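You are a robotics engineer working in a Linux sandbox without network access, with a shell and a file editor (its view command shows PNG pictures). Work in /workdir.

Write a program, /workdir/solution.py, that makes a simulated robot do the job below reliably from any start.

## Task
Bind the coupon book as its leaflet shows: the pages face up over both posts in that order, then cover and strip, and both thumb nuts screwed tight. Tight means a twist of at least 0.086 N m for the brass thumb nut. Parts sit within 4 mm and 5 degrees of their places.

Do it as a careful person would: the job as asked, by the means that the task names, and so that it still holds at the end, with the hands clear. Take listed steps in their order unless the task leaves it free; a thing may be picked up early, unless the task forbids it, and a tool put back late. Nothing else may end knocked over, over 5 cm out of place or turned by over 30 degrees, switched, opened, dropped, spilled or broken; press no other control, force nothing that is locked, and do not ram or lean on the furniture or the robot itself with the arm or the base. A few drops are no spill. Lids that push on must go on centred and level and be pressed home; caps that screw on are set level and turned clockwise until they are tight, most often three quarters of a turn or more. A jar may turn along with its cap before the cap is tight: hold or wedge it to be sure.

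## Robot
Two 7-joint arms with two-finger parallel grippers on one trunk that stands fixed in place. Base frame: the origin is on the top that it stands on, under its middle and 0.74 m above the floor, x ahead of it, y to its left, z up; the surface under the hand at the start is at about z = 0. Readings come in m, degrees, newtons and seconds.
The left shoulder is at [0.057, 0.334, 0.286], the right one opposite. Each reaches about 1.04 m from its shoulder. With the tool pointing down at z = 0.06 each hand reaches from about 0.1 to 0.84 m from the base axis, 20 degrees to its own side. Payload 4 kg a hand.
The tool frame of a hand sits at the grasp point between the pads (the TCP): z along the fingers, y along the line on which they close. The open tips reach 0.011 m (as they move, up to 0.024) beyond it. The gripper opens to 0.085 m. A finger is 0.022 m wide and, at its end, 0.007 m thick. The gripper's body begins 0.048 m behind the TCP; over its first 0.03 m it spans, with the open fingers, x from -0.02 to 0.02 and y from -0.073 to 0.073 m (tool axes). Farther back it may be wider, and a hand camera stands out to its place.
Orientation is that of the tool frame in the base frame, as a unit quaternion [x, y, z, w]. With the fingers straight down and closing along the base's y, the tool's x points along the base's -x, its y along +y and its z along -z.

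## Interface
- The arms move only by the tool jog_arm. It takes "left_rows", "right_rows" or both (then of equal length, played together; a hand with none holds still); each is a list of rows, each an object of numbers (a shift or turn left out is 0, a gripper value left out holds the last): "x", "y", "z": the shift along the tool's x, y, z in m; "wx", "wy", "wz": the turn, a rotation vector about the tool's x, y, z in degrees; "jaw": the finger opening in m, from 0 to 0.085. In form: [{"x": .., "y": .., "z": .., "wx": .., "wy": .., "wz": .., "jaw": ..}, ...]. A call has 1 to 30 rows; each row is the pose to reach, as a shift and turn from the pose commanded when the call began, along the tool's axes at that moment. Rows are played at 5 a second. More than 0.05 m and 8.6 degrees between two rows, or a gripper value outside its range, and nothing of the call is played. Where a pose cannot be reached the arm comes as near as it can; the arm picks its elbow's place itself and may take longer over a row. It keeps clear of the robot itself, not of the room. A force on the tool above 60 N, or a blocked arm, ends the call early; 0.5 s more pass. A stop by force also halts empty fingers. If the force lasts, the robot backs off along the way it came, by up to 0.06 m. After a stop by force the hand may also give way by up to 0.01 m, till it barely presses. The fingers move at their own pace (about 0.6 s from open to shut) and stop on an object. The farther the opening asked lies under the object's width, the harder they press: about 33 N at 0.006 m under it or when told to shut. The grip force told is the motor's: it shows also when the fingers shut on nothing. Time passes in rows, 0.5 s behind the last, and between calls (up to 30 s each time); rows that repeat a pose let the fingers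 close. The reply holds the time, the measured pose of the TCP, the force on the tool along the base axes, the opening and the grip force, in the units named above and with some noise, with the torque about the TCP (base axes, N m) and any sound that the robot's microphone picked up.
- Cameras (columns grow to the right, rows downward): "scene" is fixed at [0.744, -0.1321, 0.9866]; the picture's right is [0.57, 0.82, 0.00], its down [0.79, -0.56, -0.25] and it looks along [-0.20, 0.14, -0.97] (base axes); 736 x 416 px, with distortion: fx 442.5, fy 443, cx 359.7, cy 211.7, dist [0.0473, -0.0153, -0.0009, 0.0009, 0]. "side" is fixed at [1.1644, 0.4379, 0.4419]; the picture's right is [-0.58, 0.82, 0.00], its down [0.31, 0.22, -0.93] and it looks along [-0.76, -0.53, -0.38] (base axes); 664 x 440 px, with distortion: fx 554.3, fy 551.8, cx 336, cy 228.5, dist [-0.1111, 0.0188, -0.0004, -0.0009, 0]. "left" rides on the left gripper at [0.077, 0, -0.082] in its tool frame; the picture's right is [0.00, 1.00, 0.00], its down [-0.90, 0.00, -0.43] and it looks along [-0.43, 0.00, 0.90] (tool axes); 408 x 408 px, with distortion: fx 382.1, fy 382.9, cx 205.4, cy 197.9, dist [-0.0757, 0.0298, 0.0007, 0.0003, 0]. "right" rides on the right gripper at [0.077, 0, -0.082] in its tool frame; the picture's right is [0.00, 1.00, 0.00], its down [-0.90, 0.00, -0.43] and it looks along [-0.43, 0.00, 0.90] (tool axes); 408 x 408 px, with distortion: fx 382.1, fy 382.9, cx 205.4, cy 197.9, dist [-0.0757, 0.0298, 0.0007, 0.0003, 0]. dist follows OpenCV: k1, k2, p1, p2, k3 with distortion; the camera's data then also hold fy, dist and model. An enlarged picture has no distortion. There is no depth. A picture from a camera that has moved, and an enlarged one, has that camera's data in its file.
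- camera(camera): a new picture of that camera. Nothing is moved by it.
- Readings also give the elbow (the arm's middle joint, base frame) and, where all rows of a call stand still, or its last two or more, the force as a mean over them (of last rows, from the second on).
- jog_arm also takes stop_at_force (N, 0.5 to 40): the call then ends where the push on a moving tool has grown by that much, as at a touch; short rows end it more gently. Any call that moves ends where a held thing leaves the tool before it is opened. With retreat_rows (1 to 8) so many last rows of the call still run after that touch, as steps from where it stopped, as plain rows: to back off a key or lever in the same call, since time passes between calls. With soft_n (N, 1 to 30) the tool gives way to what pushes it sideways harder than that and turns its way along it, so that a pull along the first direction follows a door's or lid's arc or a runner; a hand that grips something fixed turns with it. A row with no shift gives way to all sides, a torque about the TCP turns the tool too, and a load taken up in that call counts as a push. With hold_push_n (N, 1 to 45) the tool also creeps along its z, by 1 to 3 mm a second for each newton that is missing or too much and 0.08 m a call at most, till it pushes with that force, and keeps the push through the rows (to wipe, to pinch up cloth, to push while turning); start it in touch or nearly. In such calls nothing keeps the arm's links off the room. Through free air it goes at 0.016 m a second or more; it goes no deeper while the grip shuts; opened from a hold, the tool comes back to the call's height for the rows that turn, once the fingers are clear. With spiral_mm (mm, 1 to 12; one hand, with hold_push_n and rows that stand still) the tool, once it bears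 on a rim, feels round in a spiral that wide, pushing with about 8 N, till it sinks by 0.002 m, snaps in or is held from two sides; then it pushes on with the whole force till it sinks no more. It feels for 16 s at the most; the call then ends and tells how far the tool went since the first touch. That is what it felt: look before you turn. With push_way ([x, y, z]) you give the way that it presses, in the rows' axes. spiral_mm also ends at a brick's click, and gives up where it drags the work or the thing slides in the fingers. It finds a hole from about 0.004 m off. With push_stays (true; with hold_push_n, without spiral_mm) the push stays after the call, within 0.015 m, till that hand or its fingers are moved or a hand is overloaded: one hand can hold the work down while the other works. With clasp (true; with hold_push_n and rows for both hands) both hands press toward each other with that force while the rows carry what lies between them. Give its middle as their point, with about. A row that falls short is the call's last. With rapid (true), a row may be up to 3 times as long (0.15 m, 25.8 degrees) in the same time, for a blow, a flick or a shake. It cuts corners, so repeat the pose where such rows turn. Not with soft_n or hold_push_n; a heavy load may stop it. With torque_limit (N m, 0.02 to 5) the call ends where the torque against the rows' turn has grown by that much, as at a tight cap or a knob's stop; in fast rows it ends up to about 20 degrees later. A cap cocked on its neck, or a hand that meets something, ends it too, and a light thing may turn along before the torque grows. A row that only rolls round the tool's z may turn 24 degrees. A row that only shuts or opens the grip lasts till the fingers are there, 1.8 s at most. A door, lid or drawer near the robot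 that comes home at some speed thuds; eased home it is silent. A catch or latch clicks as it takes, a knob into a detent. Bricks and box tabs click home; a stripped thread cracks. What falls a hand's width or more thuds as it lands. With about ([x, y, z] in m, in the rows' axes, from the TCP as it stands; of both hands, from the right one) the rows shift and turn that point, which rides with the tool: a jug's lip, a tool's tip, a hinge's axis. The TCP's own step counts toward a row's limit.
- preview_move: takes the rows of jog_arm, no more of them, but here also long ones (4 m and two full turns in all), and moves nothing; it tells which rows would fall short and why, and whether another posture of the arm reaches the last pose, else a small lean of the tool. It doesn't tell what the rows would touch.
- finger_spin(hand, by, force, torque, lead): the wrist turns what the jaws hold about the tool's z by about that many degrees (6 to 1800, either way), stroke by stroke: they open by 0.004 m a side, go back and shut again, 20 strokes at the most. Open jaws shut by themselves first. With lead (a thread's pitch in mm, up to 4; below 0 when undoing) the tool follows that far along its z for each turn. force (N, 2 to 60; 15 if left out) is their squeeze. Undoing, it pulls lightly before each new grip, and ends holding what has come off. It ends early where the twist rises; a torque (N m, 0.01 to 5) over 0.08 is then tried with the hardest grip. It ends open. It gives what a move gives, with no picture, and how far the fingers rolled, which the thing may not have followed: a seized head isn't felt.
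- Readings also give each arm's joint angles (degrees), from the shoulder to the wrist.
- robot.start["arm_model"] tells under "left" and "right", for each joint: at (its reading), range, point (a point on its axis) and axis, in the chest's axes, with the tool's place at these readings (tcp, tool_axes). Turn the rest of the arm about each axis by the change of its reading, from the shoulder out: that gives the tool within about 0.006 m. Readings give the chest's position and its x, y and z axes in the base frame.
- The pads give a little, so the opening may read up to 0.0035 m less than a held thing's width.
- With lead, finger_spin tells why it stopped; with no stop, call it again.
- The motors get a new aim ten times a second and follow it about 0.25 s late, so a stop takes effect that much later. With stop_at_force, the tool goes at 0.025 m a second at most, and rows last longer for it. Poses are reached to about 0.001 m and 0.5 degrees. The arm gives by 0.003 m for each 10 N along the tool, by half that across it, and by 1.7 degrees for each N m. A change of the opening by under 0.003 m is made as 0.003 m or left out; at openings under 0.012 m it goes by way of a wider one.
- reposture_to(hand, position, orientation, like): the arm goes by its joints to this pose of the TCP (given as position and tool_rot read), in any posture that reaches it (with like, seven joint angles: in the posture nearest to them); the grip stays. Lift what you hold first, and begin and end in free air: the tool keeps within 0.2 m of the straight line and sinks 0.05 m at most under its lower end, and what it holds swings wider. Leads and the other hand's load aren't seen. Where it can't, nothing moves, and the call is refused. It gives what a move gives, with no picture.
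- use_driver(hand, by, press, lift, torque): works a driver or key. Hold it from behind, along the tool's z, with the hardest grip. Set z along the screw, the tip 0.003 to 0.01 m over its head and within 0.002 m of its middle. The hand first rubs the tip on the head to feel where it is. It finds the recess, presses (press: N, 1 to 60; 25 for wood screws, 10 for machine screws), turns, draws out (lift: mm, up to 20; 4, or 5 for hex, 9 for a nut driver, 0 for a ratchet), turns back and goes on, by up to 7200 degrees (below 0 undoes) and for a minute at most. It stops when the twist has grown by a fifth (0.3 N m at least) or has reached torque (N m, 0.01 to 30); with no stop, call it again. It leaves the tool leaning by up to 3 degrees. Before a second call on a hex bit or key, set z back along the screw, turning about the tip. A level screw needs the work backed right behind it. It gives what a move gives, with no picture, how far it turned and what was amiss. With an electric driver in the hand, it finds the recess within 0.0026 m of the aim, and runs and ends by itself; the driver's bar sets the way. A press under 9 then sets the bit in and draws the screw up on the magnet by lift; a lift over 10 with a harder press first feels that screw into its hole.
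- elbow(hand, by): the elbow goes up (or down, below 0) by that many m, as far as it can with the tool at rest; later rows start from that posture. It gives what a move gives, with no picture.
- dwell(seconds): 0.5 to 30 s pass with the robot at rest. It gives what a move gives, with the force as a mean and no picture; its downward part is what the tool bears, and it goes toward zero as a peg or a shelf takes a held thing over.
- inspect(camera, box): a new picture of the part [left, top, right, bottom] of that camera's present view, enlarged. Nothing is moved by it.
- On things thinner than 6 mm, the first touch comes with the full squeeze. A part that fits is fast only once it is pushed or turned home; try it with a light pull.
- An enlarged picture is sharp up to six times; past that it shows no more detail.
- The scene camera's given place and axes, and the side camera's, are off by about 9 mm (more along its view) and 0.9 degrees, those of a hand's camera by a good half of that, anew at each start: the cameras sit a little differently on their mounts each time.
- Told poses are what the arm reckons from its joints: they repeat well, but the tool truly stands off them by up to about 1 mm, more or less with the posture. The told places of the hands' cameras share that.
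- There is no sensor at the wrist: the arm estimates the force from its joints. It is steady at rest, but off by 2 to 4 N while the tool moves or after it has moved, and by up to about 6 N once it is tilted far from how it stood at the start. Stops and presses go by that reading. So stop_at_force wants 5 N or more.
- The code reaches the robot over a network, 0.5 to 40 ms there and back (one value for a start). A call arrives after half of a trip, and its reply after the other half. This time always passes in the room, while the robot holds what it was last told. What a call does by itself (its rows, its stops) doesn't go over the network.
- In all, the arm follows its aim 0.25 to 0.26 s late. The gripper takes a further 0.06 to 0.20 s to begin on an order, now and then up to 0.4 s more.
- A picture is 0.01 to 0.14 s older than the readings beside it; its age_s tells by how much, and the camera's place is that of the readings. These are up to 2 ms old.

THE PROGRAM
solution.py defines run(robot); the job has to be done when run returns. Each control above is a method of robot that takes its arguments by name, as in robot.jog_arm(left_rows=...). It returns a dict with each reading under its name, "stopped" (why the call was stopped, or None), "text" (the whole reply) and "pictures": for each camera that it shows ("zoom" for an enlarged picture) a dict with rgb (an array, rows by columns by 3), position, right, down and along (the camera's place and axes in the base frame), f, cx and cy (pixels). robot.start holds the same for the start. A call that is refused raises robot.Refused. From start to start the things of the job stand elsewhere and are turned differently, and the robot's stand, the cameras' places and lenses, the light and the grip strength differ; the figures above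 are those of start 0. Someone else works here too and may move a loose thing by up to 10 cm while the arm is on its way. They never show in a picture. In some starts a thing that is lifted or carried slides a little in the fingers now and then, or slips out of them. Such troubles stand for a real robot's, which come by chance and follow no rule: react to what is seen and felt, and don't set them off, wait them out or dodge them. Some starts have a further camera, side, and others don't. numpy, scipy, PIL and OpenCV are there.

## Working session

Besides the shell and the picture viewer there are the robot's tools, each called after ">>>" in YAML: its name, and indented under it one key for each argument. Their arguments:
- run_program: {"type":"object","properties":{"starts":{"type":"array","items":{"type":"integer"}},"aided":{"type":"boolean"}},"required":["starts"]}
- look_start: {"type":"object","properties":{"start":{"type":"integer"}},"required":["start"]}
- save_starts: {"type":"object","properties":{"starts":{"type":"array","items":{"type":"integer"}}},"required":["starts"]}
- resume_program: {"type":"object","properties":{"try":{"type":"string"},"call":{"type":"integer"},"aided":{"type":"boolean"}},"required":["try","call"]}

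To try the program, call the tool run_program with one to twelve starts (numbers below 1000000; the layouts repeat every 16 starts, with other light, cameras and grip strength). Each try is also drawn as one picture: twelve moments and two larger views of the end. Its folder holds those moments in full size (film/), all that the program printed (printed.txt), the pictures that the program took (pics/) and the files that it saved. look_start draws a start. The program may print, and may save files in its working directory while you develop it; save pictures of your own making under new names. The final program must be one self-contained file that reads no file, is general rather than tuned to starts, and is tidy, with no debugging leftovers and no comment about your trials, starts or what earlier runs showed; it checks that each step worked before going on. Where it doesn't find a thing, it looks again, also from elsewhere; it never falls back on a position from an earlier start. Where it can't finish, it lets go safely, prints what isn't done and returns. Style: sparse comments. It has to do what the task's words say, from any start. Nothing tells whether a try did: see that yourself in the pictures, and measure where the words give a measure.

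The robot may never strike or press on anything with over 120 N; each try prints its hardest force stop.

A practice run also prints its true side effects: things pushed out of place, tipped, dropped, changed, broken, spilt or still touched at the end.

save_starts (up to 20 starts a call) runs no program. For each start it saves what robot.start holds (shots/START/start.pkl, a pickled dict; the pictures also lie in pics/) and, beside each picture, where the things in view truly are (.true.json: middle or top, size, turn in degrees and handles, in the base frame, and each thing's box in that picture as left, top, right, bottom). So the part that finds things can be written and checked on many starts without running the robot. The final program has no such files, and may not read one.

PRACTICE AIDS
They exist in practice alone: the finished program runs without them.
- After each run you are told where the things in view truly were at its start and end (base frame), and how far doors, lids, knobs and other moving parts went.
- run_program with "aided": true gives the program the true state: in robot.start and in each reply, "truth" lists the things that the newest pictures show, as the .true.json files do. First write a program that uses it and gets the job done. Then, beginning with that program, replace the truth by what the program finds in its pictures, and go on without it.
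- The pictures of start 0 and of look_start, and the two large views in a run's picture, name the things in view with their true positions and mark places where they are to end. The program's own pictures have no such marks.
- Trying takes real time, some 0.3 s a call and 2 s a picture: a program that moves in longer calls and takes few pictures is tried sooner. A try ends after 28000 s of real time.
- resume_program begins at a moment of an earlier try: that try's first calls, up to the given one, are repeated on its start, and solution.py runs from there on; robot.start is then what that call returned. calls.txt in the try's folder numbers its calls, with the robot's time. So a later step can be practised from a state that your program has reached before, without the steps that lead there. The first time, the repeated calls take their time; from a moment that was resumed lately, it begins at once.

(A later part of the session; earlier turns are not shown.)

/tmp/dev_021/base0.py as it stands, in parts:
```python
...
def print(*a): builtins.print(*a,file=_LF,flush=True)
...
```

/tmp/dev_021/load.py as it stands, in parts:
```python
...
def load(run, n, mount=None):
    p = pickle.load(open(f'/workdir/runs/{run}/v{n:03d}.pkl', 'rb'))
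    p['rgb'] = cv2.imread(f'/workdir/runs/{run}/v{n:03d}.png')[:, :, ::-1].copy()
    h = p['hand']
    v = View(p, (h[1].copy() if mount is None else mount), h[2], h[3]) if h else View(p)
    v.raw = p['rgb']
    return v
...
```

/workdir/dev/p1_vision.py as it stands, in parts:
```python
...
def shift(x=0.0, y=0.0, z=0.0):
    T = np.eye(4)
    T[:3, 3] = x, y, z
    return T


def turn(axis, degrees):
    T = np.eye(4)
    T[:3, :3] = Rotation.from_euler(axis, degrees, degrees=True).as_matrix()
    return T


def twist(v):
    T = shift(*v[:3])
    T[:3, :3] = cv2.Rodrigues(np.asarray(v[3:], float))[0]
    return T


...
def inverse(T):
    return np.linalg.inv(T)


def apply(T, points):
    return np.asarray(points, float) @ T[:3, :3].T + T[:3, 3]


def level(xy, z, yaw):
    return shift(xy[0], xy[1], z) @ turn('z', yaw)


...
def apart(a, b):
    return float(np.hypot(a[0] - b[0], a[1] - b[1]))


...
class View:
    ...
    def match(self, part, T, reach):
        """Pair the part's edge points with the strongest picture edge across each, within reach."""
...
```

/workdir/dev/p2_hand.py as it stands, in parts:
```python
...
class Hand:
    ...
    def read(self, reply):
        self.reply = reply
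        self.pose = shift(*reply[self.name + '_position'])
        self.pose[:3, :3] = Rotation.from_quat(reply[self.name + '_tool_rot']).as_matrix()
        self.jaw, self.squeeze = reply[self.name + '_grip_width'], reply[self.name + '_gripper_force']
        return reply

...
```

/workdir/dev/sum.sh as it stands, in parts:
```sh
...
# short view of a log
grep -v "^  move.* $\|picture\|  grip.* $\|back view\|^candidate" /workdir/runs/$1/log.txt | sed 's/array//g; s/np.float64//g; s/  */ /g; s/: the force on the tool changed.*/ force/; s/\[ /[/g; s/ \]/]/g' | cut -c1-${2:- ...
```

View /workdir/t.png

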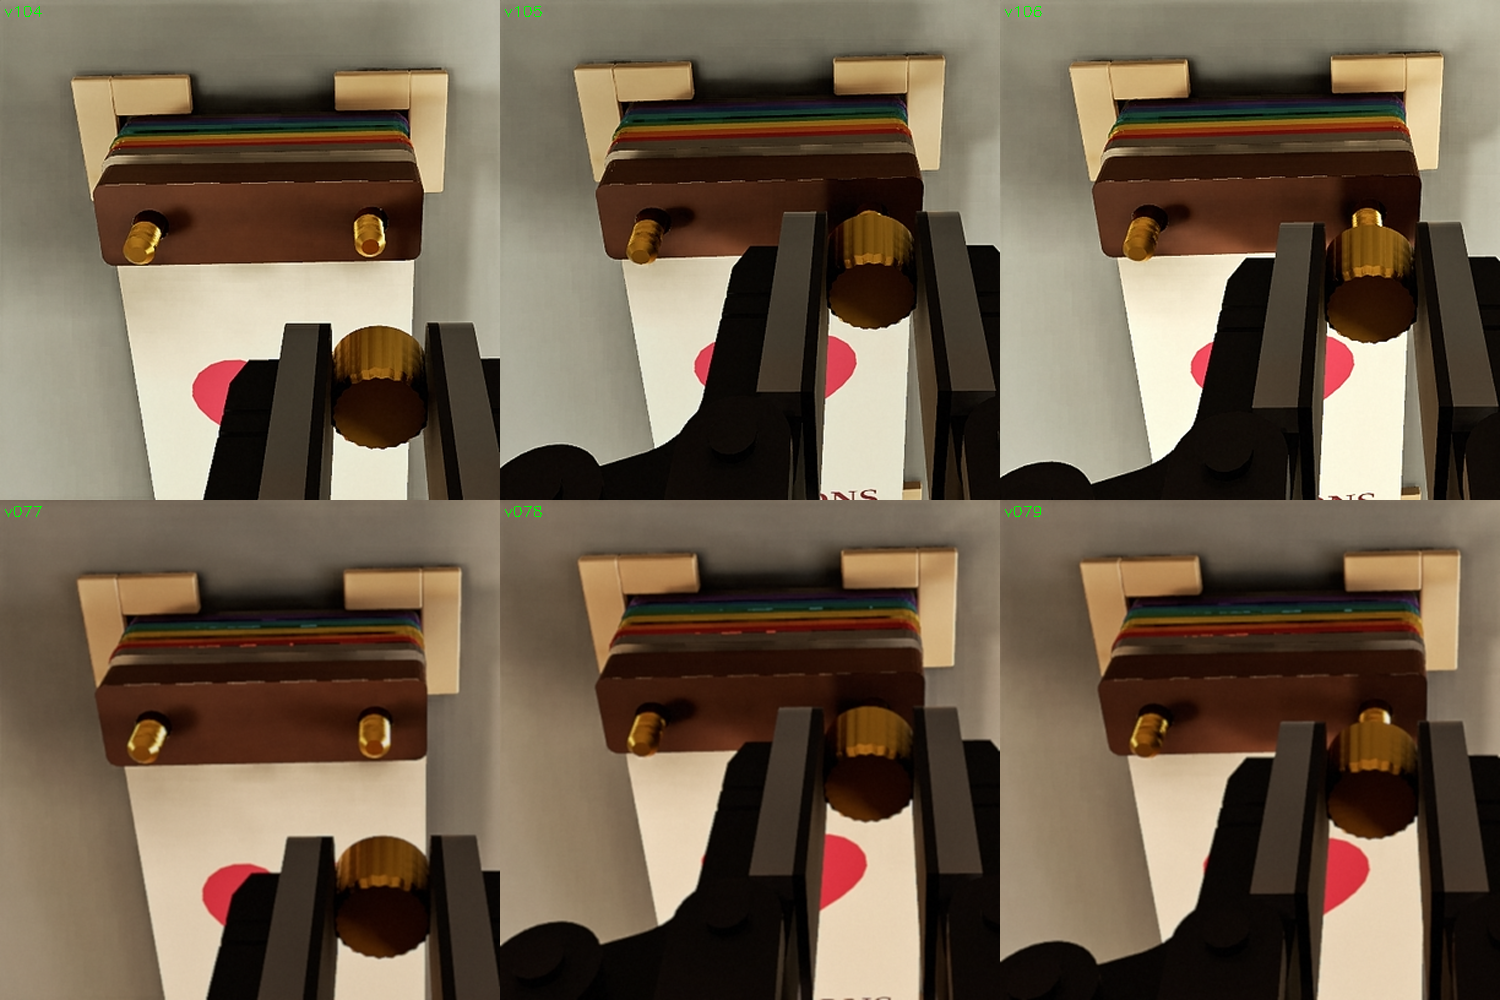

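```bash
cd /workdir; sed -n 40,135p runs/022_start7/log.txt | sed 's/array//g; s/np.float64//g; s/  */ /g' | cut -c1-230; head -3 runs/022_start7/calls.txt; grep -n -i "hardest\|press" runs/022_start7/calls.txt | head
```

```text
back view [450.31 -41.32 4.4 ] 0.694
mount left [-2.95 0.79 -5.86] [-0.23 -0. 0.13] [451.5 -44.28 10.5 ] -134.661 0.622
 move left [444.51 -47.33 85. ] miss [-0.65 1.62 2.99] [-0.33 -0.39 -0.15] F [-2.1, -1.0, 0.8] jaw 0.085 0.0 q [ 22. 52. -42. 83. -143. -59. -117.] 90.5 
 move left [360. 470. 380.] miss [ 0.46 -0.69 -0.69] [-0.45 -0.08 0.15] F [-3.7, -1.6, -1.2] jaw 0.085 0.0 q [ -80. 8. -62. 89. -174. -87. -2.] 96.4 
 picture 12
 picture 13
 picture 14
candidate nut 0.78 [ 763. -120.45 16. ] 0.0
candidate nut 0.55 [574.62 -23.33 16. ] 0.0
candidate nut 0.54 [426.23 110.05 16. ] 0.0
candidate nut 0.4 [ 597.12 -180.83 16. ] 0.0
candidate nut 0.4 [ 555.87 -225.83 16. ] 0.0
candidate nut 0.28 [437.48 85.05 16. ] 0.0
candidate nut 0.26 [412.48 63.8 16. ] 0.0
 move right [472.59 -22.94 200. ] miss [0.32 0.69 0.7 ] [ 0.17 0.19 -0.31] F [1.3, -0.2, 1.7] jaw 0.085 0.1 q [ 6. 46. -60. 80. -140. -76. -22.] 101.5 
 move right [ 723.75 -120.84 120. ] miss [0.41 1.49 0.9 ] [ 0.17 0.19 -0.16] F [-0.5, 0.3, -1.0] jaw 0.085 0.0 q [ 8. 71. -52. 28. -132. -90. 15.] 104.4 
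 picture 15
small nut [((0.93), ([ 761.75, -119.2 , 14. ]))]
 move right [ 727.14 -131.72 85. ] miss [1.06 0.18 1.3 ] [-0.24 0.22 -0.07] F [0.4, -0.7, -0.6] jaw 0.085 0.0 q [ 6. 72. -48. 32. -134. -85. -25.] 107.8 
 picture 16
 move right [ 723.98 -121.53 85. ] miss [-0.16 1.45 1.5 ] [-0.16 0.01 0.2 ] F [0.2, -1.2, -1.5] jaw 0.085 0.1 q [ 6. 74. -57. 32. -126. -87. 53.] 112.0 
 picture 17
fit nut [ 760.21 -119.23 15.12] 93.053 0.722 [0.86]
shade top [0.9959383010864258, 1.0461235046386719]
grasp nut [ 760.21 -119.23 36.98] -150.0 0.0 room 9.123 roll 13.017 of 168 (0.015, 0.0, None)
 move right [ 760.21 -119.23 58.98] miss [1.31 4.13 7.49] [-0.18 0.66 -0.45] F [0.6, 0.4, -0.4] jaw 0.026 0.0 q [ 16. 84. -57. 1. -124. -95. 12.] 116.5 
 move right [ 763.3 -122.2 85. ] miss [-1.2 -3. -3.68] [0. 0. 0.58] F [0.5, 0.3, -3.0] jaw 0.026 0.1 q [ 17. 82. -57. 1. -123. -96. 12.] 117.2 
 move right [ 360. -470. 380.] miss [ 3.02 -1.09 -2.18] [ 0.05 -0.36 0.08] F [1.3, 0.3, -0.2] jaw 0.085 0.1 q [ -88. 26. -96. 89. -154. -94. -26.] 123.7 
 picture 18
 picture 19
 picture 20
candidate nut 0.78 [ 763. -120.45 16. ] 0.0
candidate nut 0.54 [574.62 -23.33 16. ] 0.0
candidate nut 0.54 [426.23 110.05 16. ] 0.0
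candidate nut 0.4 [ 597.12 -180.83 16. ] 0.0
candidate nut 0.39 [ 555.87 -225.83 16. ] 0.0
candidate nut 0.29 [437.48 85.05 16. ] 0.0
candidate nut 0.26 [412.48 63.8 16. ] 0.0
 move right [472.59 -22.94 200. ] miss [ 0.18 -1.34 -3.81] [ 0.35 -0.85 0.2 ] F [1.0, -1.4, 1.2] jaw 0.085 0.2 q [ 4. 52. -70. 80. -132. -82. -27.] 128.8 
 move right [ 723.75 -120.84 120. ] miss [ 0.99 -3.35 -4.61] [ 0.33 -0.48 0.35] F [-1.0, -1.1, -1.9] jaw 0.085 0.1 q [ 8. 74. -62. 28. -122. -92. 14.] 132.3 
 picture 21
small nut [((0.94), ([ 760.5, -119.2, 14. ]))]
 move right [ 727.04 -131.4 85. ] miss [-1.39 -2.96 -6.31] [ 0.02 -0.46 0.62] F [1.1, -2.4, 0.4] jaw 0.085 0.1 q [ 6. 75. -59. 32. -124. -88. -26.] 136.4 
 picture 22
 move right [ 723.87 -121.19 85. ] miss [ 2.46 -2. -5.81] [ 0.48 -0.18 0.53] F [0.7, -1.3, -0.6] jaw 0.085 0.1 q [ 6. 77. -66. 32. -118. -90. 51.] 140.8 
 picture 23
fit nut [ 760.35 -118.98 14.62] 86.635 0.816 [0.86]
shade top [1.0310523509979248, 1.0535564422607422]
grasp nut [ 760.35 -118.98 36.48] -150.0 0.0 room 8.619 roll 13.001 of 168 (0.015, 0.0, None)
 move right [ 760.35 -118.98 58.48] miss [-2.46 -5.5 21.62] [0.08 0.14 2.41] F [0.6, -1.5, -0.4] jaw 0.026 0.0 q [ 16. 82. -62. 3. -119. -96. 13.] 145.0 
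 move right [ 755.3 -115.7 85. ] miss [-1.07 1.69 -0.2 ] [-0. -0. -0.14] F [-0.3, -0.3, -0.9] jaw 0.026 0.2 q [ 16. 82. -62. 3. -119. -97. 13.] 145.7 
 move right [ 360. -470. 380.] miss [-0.9 -0.41 0. ] [-0.09 0.13 -0.28] F [2.7, 0.5, -0.4] jaw 0.085 0.1 q [ -88. 31. -102. 89. -150. -96. -32.] 152.2 
 picture 24
 picture 25
 picture 26
candidate nut 0.78 [ 763. -120.45 16. ] 0.0
candidate nut 0.54 [574.62 -23.33 16. ] 0.0
candidate nut 0.54 [426.23 110.05 16. ] 0.0
candidate nut 0.4 [ 597.12 -180.83 16. ] 0.0
candidate nut 0.39 [ 555.5 -226.7 16. ] 0.0
candidate nut 0.29 [437.48 85.05 16. ] 0.0
candidate nut 0.27 [412.48 63.8 16. ] 0.0
 move right [472.59 -22.94 200. ] miss [ 0.47 0.69 -1.2 ] [-0.02 -0.26 -0.42] F [1.3, -1.0, 1.8] jaw 0.085 0.1 q [ 3. 53. -72. 80. -130. -83. -29.] 157.1 
 move right [ 723.75 -120.84 120. ] miss [-1.06 0.58 -1.8 ] [ 0.13 -0.32 -0.31] F [0.1, -1.4, 0.6] jaw 0.085 0.2 q [ 7. 74. -64. 28. -120. -93. 13.] 160.0 
 picture 27
small nut [((0.94), ([ 760.5, -119.2, 14. ]))]
 move right [ 727.04 -131.4 85. ] miss [-0.13 1.08 -1.61] [-0.33 -0.36 -0.18] F [0.2, -0.2, 1.6] jaw 0.085 0.0 q [ 5. 75. -60. 31. -123. -89. -27.] 163.4 
 picture 28
 move right [ 723.87 -121.19 85. ] miss [-2.33 -0.06 -2. ] [ 0.08 -0.08 -0.44] F [1.7, -1.2, -0.4] jaw 0.085 0.1 q [ 5. 77. -67. 32. -116. -90. 50.] 167.8 
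 picture 29
fit nut [ 760.39 -118.96 14.51] 88.701 0.234 [0.84]
shade top [0.9971334934234619, 1.0648561716079712]
grasp nut [ 758.66 -119.96 36.37] -150.0 0.0 room 8.509 roll 13.036 of 168 (0.015, 0.25, None)
 move right [ 758.66 -119.96 58.37] miss [0.68 1.35 4.93] [-0.06 0.22 -0.2 ] F [-1.3, 0.0, -0.3] jaw 0.026 0.0 q [ 16. 84. -77. 4. -103. -95. 10.] 172.7 
 picture 30
still there [ 0.14 -0.01 0.74] 0.812
 move right [ 758.8 -119.96 35.88] miss [1.87 0.19 4.01] [-0.2 0.3 -0.2] F [0.8, -0.6, 0.6] jaw 0.026 0.1 q [ 14. 85. -77. 9. -103. -92. 7.] 177.5 
 move right [ 758.8 -119.96 36.37] miss [1.77 0.37 3.22] [-0.2 0.3 -0.2] F [0.0, -0.7, 0.4] jaw 0.026 0.0 q [ 14. 85. -77. 9. -103. -92. 7.] 178.2 
 grip 0.009 -> 0.015 21.4 [0.7, -0.6, -0.6] 
 move right [ 758.8 -119.96 51.37] miss [ 0.27 -1.88 -0.16] [-0.31 0.27 0.02] F [1.1, -0.9, -1.4] jaw 0.015 22.2 q [ 13. 84. -77. 10. -103. -93. 7.] 181.2 
 move right [403.59 -65.01 89.5 ] miss [-0.23 -1.65 -5.2 ] [ 0.01 -0.14 -0.21] F [1.6, -1.0, -0.9] jaw 0.015 21.5 q [ -4. 77. -94. 106. -103. -90. -57.] 186.4 
 picture 31
held nut [-0.39 -0.19 24.51] [ -0.66 0.28 -148.58] 0.796 (0, 0, 0) was [-0.24 0. 24.51]
around back [-0.22 -0.5 0.05] 0.036 0.924 (0, 0)
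 move right [394.66 -72.8 83.54] miss [0.59 0.31 0.66] [ 0.1 -0.33 -0.21] F [2.5, 0.7, -1.0] jaw 0.015 22.0 q [ -5. 77. -94. 108. -104. -90. -58.] 189.2 
 move right [394.66 -72.8 80.54] miss [ 0.1 -0.47 -0.24] [ 0.1 -0.33 -0.21] F [2.3, -0.3, -0.4] jaw 0.015 22.3 q [ -5. 77. -94. 108. -103. -89. -58.] 189.9 
 move right [394.66 -72.8 78.04] miss [-0.96 0.16 -0.33] [ 0.1 -0.33 -0.21] F [2.0, 0.7, -0.1] jaw 0.015 21.6 q [ -6. 77. -94. 108. -103. -89. -58.] 190.7 
OFFSET 1.3 292.139
 move right [395.15 -74.01 78.04] miss [ 0.18 -0.26 0.66] [ 0.1 -0.33 -0.21] F [1.6, 0.7, -1.2] jaw 0.015 21.6 q [ -6. 77. -94. 108. -103. -89. -58.] 191.4 
 move right [395.15 -74.01 68.54] miss [ 0.76 -0.69 1.95] [ 0.31 -0.25 -0.21] F [0.6, 1.2, 3.6] jaw 0.015 21.7 q [ -6. 78. -93. 108. -102. -89. -58.] 194.7 
sunk 5.038
search [-1.65 2.91 -2.24] time_s: 211.4
left_position: [0.3602, 0.4702, 0.3794]
left_tool_rot: [-0.174, 0.985, -0.004, 0.0]
left_force: [-3.6, -1.6, -0.9]
left_mean force: [-3.57, -1.61, -0.97]
1 1.6 s jog_arm
2 11.8 s reposture_to
3 12.5 s jog_arm
```

View /workdir/runs/022_start7/film.png

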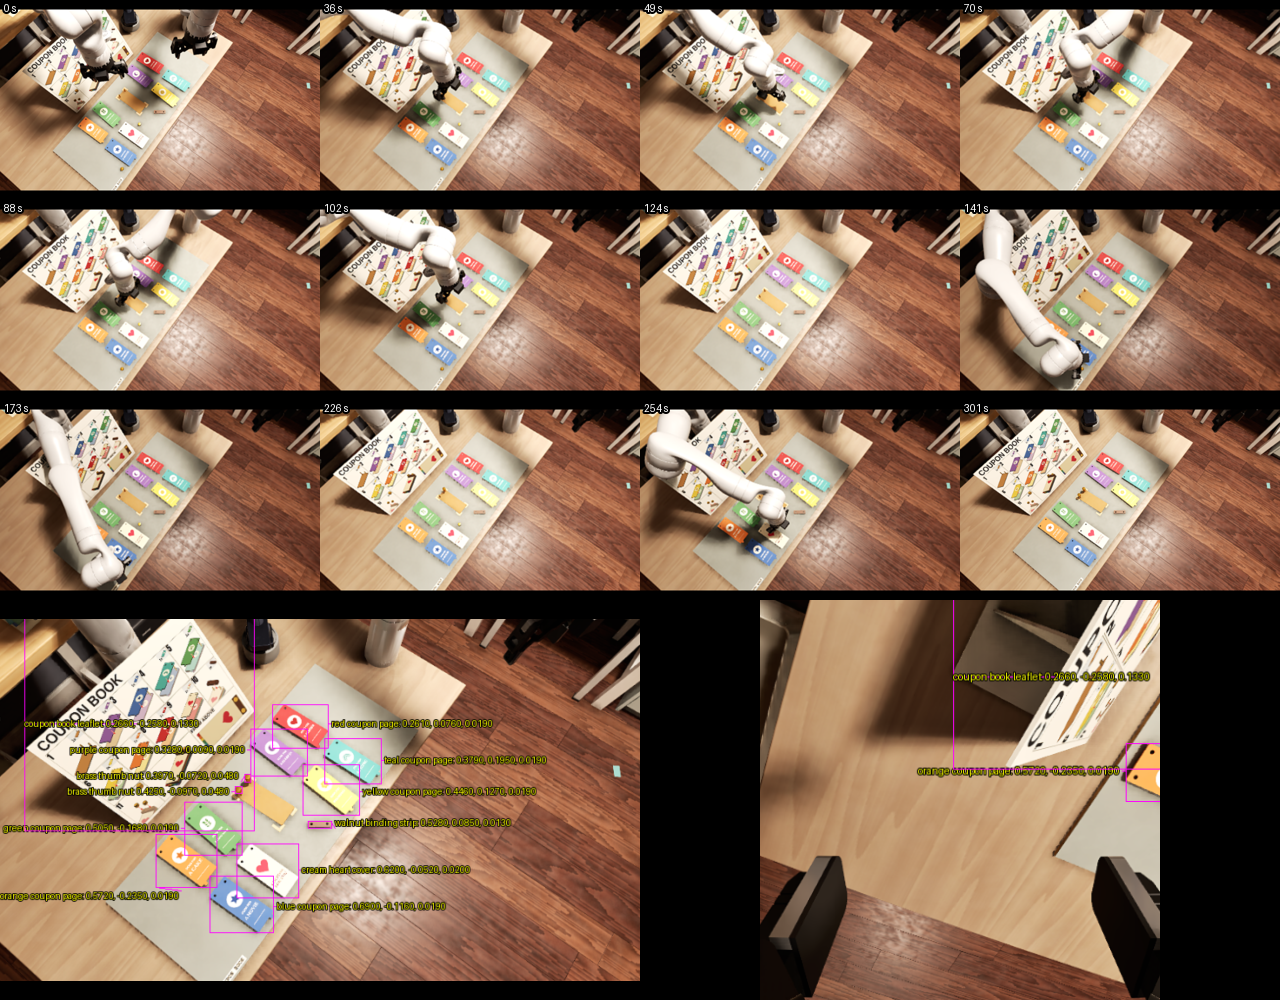

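```bash
cd /workdir; cat > /tmp/t5.py <<'EOF'
exec(open('/workdir/dev/load.py').read())
import json
st = pickle.load(open('shots/7/start.pkl', 'rb'))
for j in st['arm_model']['right']['joints'] if 'joints' in st['arm_model']['right'] else st['arm_model']['right'].items(): print(j)
print({k: v for k, v in st['arm_model']['right'].items() if k != 'joints'} if 'joints' in st['arm_model']['right'] else '')
print([k for k in st])
for s in range(16):
    th = json.load(open(f'shots/{s}/pics/000_scene.true.json'))['things']
    b = [t for t in th if 'back' in t['name']][0]; book = level(b['centre'], 0, b['yaw'] + 90)
    l = [t for t in th if 'leaflet' in t['name']]
    sm = [(t['name'][:6], round(min(apart(t['centre'], (0.057, y)) for y in (0.334, -0.334)), 3)) for t in th if 'nut' in t['name'] or 'strip' in t['name']]
    print(s, b['yaw'], l and (apply(inverse(book), l[0]['centre']) * 1000, l[0]['size'], round(l[0]['yaw'] - b['yaw'])), sm)
EOF
python3 /tmp/t5.py
```

```text
('at', [14.96, 22.53, -24.2, 80.24, 9.2, 79.27, 140.8])
('range', [[-175.0, 175.0], [-126.0, 126.0], [-175.0, 175.0], [2.0, 145.0], [-175.0, 175.0], [-117.0, 117.0], [-175.0, 175.0]])
('point', [[0.06, -0.33, -0.1283], [0.0614, -0.3352, 0.0], [0.1409, -0.3205, 0.1944], [0.215, -0.2947, 0.3897], [0.3697, -0.1602, 0.3515], [0.4502, -0.0943, 0.3316], [0.4498, -0.0943, 0.1642]])
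('axis', [[0.0, 0.0, 1.0], [-0.2581, 0.9661, 0.0], [-0.3702, -0.0989, -0.9237], [-0.6013, 0.7835, 0.1571], [-0.7606, -0.6214, 0.1878], [-0.6327, 0.7744, 0.0], [0.0013, 0.001, 1.0]])
('slides', [False, False, False, False, False, False, False])
('tcp', [0.4496, -0.0944, 0.0221])
('tool_axes', [[-1.0, -0.0008, 0.0013], [-0.0008, 1.0, -0.001], [-0.0013, -0.001, -1.0]])

['stopped', 'text', 'time_s', 'left_position', 'left_tool_rot', 'left_force', 'left_moment', 'left_grip_width', 'left_gripper_force', 'left_joint angles', 'left_elbow', 'right_position', 'right_tool_rot', 'right_force', 'right_moment', 'right_grip_width', 'right_gripper_force', 'right_joint angles', 'right_elbow', 'chest position', 'chest axes', 'pictures', 'arm_model']
0 45.0 (array([260.92, -21.92, 133.  ]), [0.42, 0.193, 0.265], 2) [('walnut', 0.545), ('brass ', 0.505), ('brass ', 0.574)]
1 45.0 (array([299.11,  12.02, 133.  ]), [0.42, 0.193, 0.265], 0) [('walnut', 0.532), ('brass ', 0.622), ('brass ', 0.574)]
2 90.0 (array([264.,  63., 133.]), [0.42, 0.193, 0.265], 5) [('walnut', 0.621), ('brass ', 0.528), ('brass ', 0.513)]
3 90.0 (array([266.,  77., 133.]), [0.42, 0.193, 0.265], 6) [('walnut', 0.583), ('brass ', 0.64), ('brass ', 0.528)]
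4 135.0 (array([249.61, -50.2 , 133.  ]), [0.42, 0.193, 0.265], 0) [('walnut', 0.591), ('brass ', 0.549), ('brass ', 0.715)]
5 45.0 (array([268.7 ,  -8.49, 133.  ]), [0.42, 0.193, 0.265], 3) [('walnut', 0.591), ('brass ', 0.33), ('brass ', 0.485)]
6 45.0 (array([256.68,  47.38, 133.  ]), [0.42, 0.193, 0.265], -1) [('walnut', 0.536), ('brass ', 0.621), ('brass ', 0.53)]
7 135.0 (array([266.58,  -6.36, 133.  ]), [0.42, 0.193, 0.265], -2) [('walnut', 0.533), ('brass ', 0.737), ('brass ', 0.605)]
8 90.0 (array([270.,  66., 133.]), [0.42, 0.193, 0.265], -1) [('walnut', 0.606), ('brass ', 0.55), ('brass ', 0.608)]
9 90.0 (array([284.,  70., 133.]), [0.42, 0.193, 0.265], 0) [('walnut', 0.533), ('brass ', 0.563), ('brass ', 0.551)]
10 45.0 (array([311.83,  14.85, 133.  ]), [0.42, 0.193, 0.265], 0) [('walnut', 0.529), ('brass ', 0.622), ('brass ', 0.596)]
11 135.0 (array([263.04,  -1.41, 133.  ]), [0.42, 0.193, 0.265], 4) [('walnut', 0.538), ('brass ', 0.555), ('brass ', 0.521)]
12 90.0 (array([264., -37., 133.]), [0.42, 0.193, 0.265], 0) [('walnut', 0.632), ('brass ', 0.567), ('brass ', 0.517)]
13 45.0 (array([263.75, -12.02, 133.  ]), [0.42, 0.193, 0.265], -5) [('walnut', 0.531), ('brass ', 0.258), ('brass ', 0.579)]
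14 45.0 (array([266.58,  12.02, 133.  ]), [0.42, 0.193, 0.265], 3) [('walnut', 0.513), ('brass ', 0.641), ('brass ', 0.579)]
15 90.0 (array([262.,  83., 133.]), [0.42, 0.193, 0.265], 4) [('walnut', 0.654), ('brass ', 0.681), ('brass ', 0.539)]
```

```bash
cd /workdir; cat > dev/t_arm.py <<'EOF'
exec(open('/workdir/dev/load.py').read())
import json, re, glob, sys
def chain(model, q):
    T = np.eye(4); pts = []
    for at, p, a, angle in zip(model['at'], model['point'], model['axis'], q):
        pts.append(apply(T, p))
        T = T @ shift(*p) @ twist(np.r_[0, 0, 0, np.array(a) * np.radians(angle - at)]) @ shift(*-np.array(p))
    return np.array(pts + [apply(T, model['tcp'])]) + [0, 0, 0.2858]
def leaflet(s):
    th = json.load(open(f'/workdir/shots/{s % 16}/pics/000_scene.true.json'))['things']
    l = [t for t in th if 'leaflet' in t['name']][0]
    return level(l['centre'], 0, l['yaw'] + 90) @ shift(-0.0965) @ turn('y', 27)
def gap(pts, L):
    out = []
    for a, b in zip(pts[1:-1], pts[2:]):
        p = apply(inverse(L), a + np.linspace(0, 1, 20)[:, None] * (b - a))
        q = np.clip(p, [0, -0.21, 0], [0, 0.21, 0.297])
        out.append(np.linalg.norm(p - q, axis=1).min())
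    return np.array(out)
if __name__ == '__main__':
  for log in sorted(sum((glob.glob(f'/workdir/runs/{r}*/log.txt') for r in sys.argv[1:]), [])):
    s = int(log.split('start')[1].split('/')[0]); st = pickle.load(open(f'/workdir/shots/{s % 16}/start.pkl', 'rb')); L = leaflet(s)
    rows = []
    for line in open(log):
        m = re.match(r'\s+move (\w+) \[([^\]]*)\].* q \[([^\]]*)\] (\S+)', line)
        if m:
            q = np.array(m.group(3).split(), float)
            rows.append((gap(chain(st['arm_model'][m.group(1)], q), L), m.group(1), m.group(2), q, m.group(4)))
    print(log.split('/')[-2], s % 16)
    for part in (slice(0, 2), slice(2, 4), slice(4, 6)):
        g, *rest = min(rows, key=lambda r: r[0][part].min())
        print('    ', np.round(g * 1000), *rest)
EOF
python3 dev/t_arm.py 018 019 021 022 | cut -c1-170
```

```text
018_start18 2
     [ 93. 176. 355. 354. 275. 221.] left 506.   -26.6   31.49 [  19.   60.  -40.   77. -140.  -59.  -68.] 385.2
     [179. 236. 249. 206. 131.  67.] right  344.21 -122.22   32.67 [   5.   44.  -45.  123. -124.  -36.  -89.] 311.9
     [179. 236. 249. 206. 131.  67.] right  344.21 -122.22   32.67 [   5.   44.  -45.  123. -124.  -36.  -89.] 311.9
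018_start19 3
     [106. 185. 361. 359. 282. 229.] left 506.   -26.98  31.49 [  18.   60.  -42.   77. -138.  -59.  -69.] 395.4
     [166. 225. 246. 205. 127.  61.] right  344.82 -121.43   29.13 [   5.   45.  -45.  123. -124.  -37.  -88.] 319.3
     [166. 225. 246. 205. 127.  61.] right  344.82 -121.43   29.13 [   5.   45.  -45.  123. -124.  -37.  -88.] 319.3
018_start20 4
     [117. 117. 213. 352. 367. 304.] right  692.63 -118.12  130.   [   4.   67.  -54.   42. -131.  -86.   11.] 138.4
     [173. 191. 191. 175. 140. 110.] right 422.72 -73.33  39.93 [   1.   46.  -45.  121. -104.  -27.  -57.] 239.2
     [178. 187. 184. 184. 127.  61.] right  471.31 -196.29   29.65 [ -15.   54.  -52.  107. -124.  -50.  -25.] 256.4
018_start21 5
     [101. 101. 201. 328. 328. 263.] left 528.3   35.11 130.   [   0.   70.  -84.   77. -111.  -89.  134.] 376.4
     [167. 176. 190. 193. 154.  91.] left 538.61 263.65  29.09 [ -22.   57.  -52.   98. -125.  -54.  -11.] 340.8
     [420. 425. 302. 214. 138.  74.] right 228.77 -45.92  33.94 [  34.   38.  -35.  127. -132.  -28. -149.] 300.2
018_start31 15
     [ 92. 115. 285. 293. 255. 231.] right  520.26 -194.45   26.38 [  33.   76.  -20.   63. -124. -102.   23.] 911.7
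     [168. 248. 256. 200. 117.  51.] right  300.46 -153.66   85.   [   4.   29.  -42.  130. -144.  -34. -114.] 445.8
     [168. 248. 256. 200. 117.  51.] right  300.46 -153.66   85.   [   4.   29.  -42.  130. -144.  -34. -114.] 445.8
019_start17 1
     [ 61.  86. 265. 447. 462. 412.] left 630.15 -67.87  85.   [  23.   75.  -62.   34. -121.  -88.   38.] 1317.1
     [ 84.  85. 190. 363. 391. 335.] left 751.15 243.68 120.   [  -4.   73.  -62.   30. -122.  -91.   27.] 1556.8
     [435. 447. 333. 251. 173. 108.] right 229.02 -47.52  33.17 [  35.   38.  -33.  128. -133.  -26. -149.] 301.9
019_start23 7
     [108. 109. 223. 371. 387. 324.] right  696.5  -122.67  130.   [   4.   67.  -54.   41. -131.  -86.   12.] 141.9
     [110. 110. 196. 298. 293. 243.] right  655.97 -153.42   30.21 [  -4.   69.  -53.   64. -128.  -70.    3.] 149.9
     [406. 412. 300. 216. 139.  73.] left 295.64 -20.45  32.65 [  31.   46.  -38.  110. -136.  -39. -139.] 107.1
019_start24 8
     [ 99. 176. 261. 224. 148.  84.] left 344.23 -22.7   29.96 [  25.   50.  -41.  104. -134.  -44.  -88.] 488.4
     [141. 179. 249. 213. 176. 147.] right 409.66 100.26  41.99 [  34.   54.  -41.   92. -119.  -53. -103.] 921.9
     [161. 216. 265. 221. 144.  79.] right 344.31 -22.24  29.88 [  17.   50.  -47.  111. -127.  -44.  -99.] 519.1
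019_start28 12
     [ 73. 158. 357. 425. 384. 345.] right 617.62 -42.45  28.84 [   6.   71.  -57.   62. -124.  -72.   26.] 459.2
     [188. 229. 259. 217. 140.  76.] left 345.    25.81  29.74 [  18.   49.  -44.  111. -129.  -42.  -92.] 107.4
     [ 99. 210. 260. 219. 141.  75.] right  345.72 -222.9    33.   [  -6.   38.  -37.  132. -126.  -27.  -78.] 230.3
019_start29 13
     [112. 127. 281. 327. 292. 239.] left 409.15 -92.27  30.78 [  25.   60.  -50.   84. -130.  -60.  -44.] 446.5
     [170. 184. 167. 167. 122.  57.] left 540.1  264.78  30.99 [ -22.   58.  -52.   97. -126.  -55.  -10.] 339.9
     [170. 184. 167. 167. 122.  57.] left 540.1  264.78  30.99 [ -22.   58.  -52.   97. -126.  -55.  -10.] 339.9
019_start42 10
     [ 61.  83. 248. 431. 446. 394.] left 689.18  33.42  85.   [  13.   75.  -62.   34. -121.  -88.   42.] 1051.2
     [ 71.  73. 182. 362. 389. 336.] left 751.42 245.79  85.   [  -6.   76.  -68.   33. -115.  -90.   60.] 1185.6
     [137. 294. 424. 421. 259. 121.] left 360. 470. 380. [ -88.   32. -103.   90. -149.  -97.  -33.] 1114.5
021_start24 8
     [ 94. 167. 356. 363. 293. 241.] left 505.47 -26.63  30.75 [  18.   60.  -41.   77. -139.  -59.  -68.] 401.3
     [ 99. 176. 260. 222. 143.  77.] left 344.48 -23.04  32.52 [  25.   50.  -42.  104. -135.  -45.  -87.] 249.5
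     [ 99. 176. 260. 222. 143.  77.] left 344.48 -23.04  32.52 [  25.   50.  -42.  104. -135.  -45.  -87.] 249.5
021_start33 1
     [ 69. 107. 302. 386. 369. 312.] left  280.56 -244.54   85.   [  45.   70.  -68.   63. -118.  -81.   33.] 655.9
     [331. 311. 195. 139. 139. 218.] right 505.68 -42.37  44.38 [  49.   80.  -21.   47. -120. -109.   32.] 756.7
     [434. 445. 331. 249. 171. 108.] right 229.61 -46.63  29.24 [  35.   39.  -33.  127. -133.  -27. -148.] 320.1
021_start38 6
     [ 84.  94. 268. 354. 329. 269.] left  279.71 -243.55   85.   [  44.   70.  -69.   63. -118.  -81.   33.] 580.3
     [126. 105. 167. 318. 294. 219.] left 676.01 276.23  44.38 [ -24.   98.  -82.   19. -153. -103.  -72.] 603.4
     [173. 185. 191. 191. 132.  66.] left 475.09 199.36  32.67 [ -14.   53.  -51.  107. -125.  -50.  -18.] 104.5
021_start39 7
     [ 80.  80. 191. 366. 383. 324.] right  724.88 -124.39   85.   [   5.   75.  -63.   33. -120.  -89.   51.] 1412.3
     [ 96.  95. 168. 335. 361. 303.] right  753.88 -267.93  120.   [  -6.   74.  -66.   30. -118.  -93.   24.] 1460.4
     [406. 412. 300. 216. 140.  75.] left 296.35 -20.17  30.05 [  31.   46.  -38.  110. -137.  -40. -138.] 98.5
021_start41 9
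     [ 96. 179. 369. 375. 308. 259.] left 506.13 -27.37  30.86 [  19.   59.  -40.   77. -139.  -58.  -69.] 399.4
     [107. 208. 260. 217. 182. 154.] left 398.26 100.5   50.43 [  22.   36.  -26.  125. -110.  -26. -109.] 438.5
     [164. 244. 277. 234. 159.  97.] right  344.64 -121.68   29.77 [   5.   45.  -46.  123. -122.  -37.  -90.] 324.2
021_start43 11
     [ 83.  83. 196. 370. 390. 334.] right 688.37 -46.98  85.   [  11.   74.  -63.   36. -121.  -87.   43.] 1629.9
     [173. 183. 172. 172. 125.  62.] right  505.84 -231.06   30.28 [ -22.   59.  -58.  103. -120.  -56.  -16.] 322.2
     [173. 183. 172. 172. 125.  62.] right  505.84 -231.06   30.28 [ -22.   59.  -58.  103. -120.  -56.  -16.] 322.2
021_start44 12
     [ 45. 111. 265. 340. 311. 257.] right 518.49 210.58  48.37 [  42.   75.  -42.   29. -139.  -83.  -61.] 619.7
     [ 92. 194. 241. 194. 156. 126.] right  397.8  -100.34   37.16 [  21.   38.  -26.  126. -106.  -25. -112.] 151.8
     [ 99. 210. 260. 219. 142.  76.] right  345.08 -223.11   29.88 [  -6.   38.  -36.  132. -126.  -27.  -78.] 257.7
021_start45 13
     [ 70.  82. 258. 457. 482. 418.] left 529.83 169.65 355.24 [  35.   74.  -30.    1. -150. -105. -100.] 1213.5
     [176. 247. 229. 156.  47.   0.] left 266.95 211.21  85.   [  -6.   26.  -51.  137. -142.  -34. -100.] 1159.4
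     [177. 270. 257. 180.  50.   0.] left 263.64 217.13 120.   [ -10.   16.  -47.  136. -160.  -36. -117.] 1155.9
021_start46 14
     [ 58.  62. 226. 415. 434. 380.] left 645.41 -45.17  85.   [  20.   79.  -77.   32. -107.  -93.   90.] 1982.8
     [162. 208. 214. 133.  28.  41.] left 60.16 98.83 85.   [  42.   33.  -65.  141. -126.  -37.  -90.] 2026.7
     [157. 184. 219. 160.  20.   0.] left 141.68 157.83  85.   [   8.   44.  -86.  138. -128.  -56.   -6.] 1716.9
021_start58 10
     [ 84.  93. 216. 326. 281. 195.] left 471.24  96.68  37.57 [  -2.   70.  -58.   74. -141.  -80.   -0.] 446.8
     [346. 332. 224. 170. 170. 247.] right 519.24 -56.13  26.38 [  47.   80.  -20.   48. -120. -106.   34.] 613.6
     [137. 279. 433. 424. 258. 120.] left 360. 470. 380. [ -83.    8.  -66.   90. -173.  -87.   -3.] 473.9
022_start1 1
     [ 84. 101. 255. 380. 374. 330.] left 583.73  -2.19  37.2  [  12.   68.  -52.   63. -130.  -70.  -15.] 282.1
     [ 87.  94. 216. 358. 361. 301.] left 601.6   57.35  85.   [   1.   70.  -69.   66. -118.  -81.   84.] 242.8
     [150. 283. 435. 425. 259. 122.] left 360. 470. 380. [ -74.    6.  -53.   90. -176.  -87.    0.] 14.8
022_start12 12
     [ 93. 194. 327. 317. 240. 174.] right 431.92 -99.39  70.   [   2.   46.  -46.  105. -137.  -49.  -70.] 58.5
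     [ 93. 195. 294. 264. 190. 127.] right 379.49 -81.51  75.03 [   8.   42.  -46.  112. -136.  -45.  -80.] 161.8
     [ 96. 202. 298. 270. 191. 124.] right  380.07 -119.36   74.98 [  -0.   41.  -48.  116. -137.  -43.  -74.] 223.8
022_start13 13
     [139. 146. 245. 285. 263. 198.] left 450.66  43.26 110.   [  -1.   59.  -72.   93. -122.  -73.   43.] 79.2
     [139. 146. 245. 285. 263. 198.] left 450.66  43.26 110.   [  -1.   59.  -72.   93. -122.  -73.   43.] 79.2
     [426. 429. 340. 269. 191. 125.] right 426.59  97.64  65.31 [  28.   57.  -43.   76. -142.  -64. -121.] 141.0
022_start7 7
     [ 40.  40. 192. 374. 393. 352.] right  758.8  -119.96   35.88 [  14.   85.  -77.    9. -103.  -92.    7.] 177.5
     [ 84.  79. 148. 221. 193. 129.] right 395.15 -74.01  68.54 [  -6.   78.  -93.  108. -102.  -89.  -58.] 194.7
     [165. 191. 238. 235. 179. 125.] right 421.95 -99.85  78.03 [  -4.   45.  -54.  113. -126.  -45.  -36.] 265.6
```

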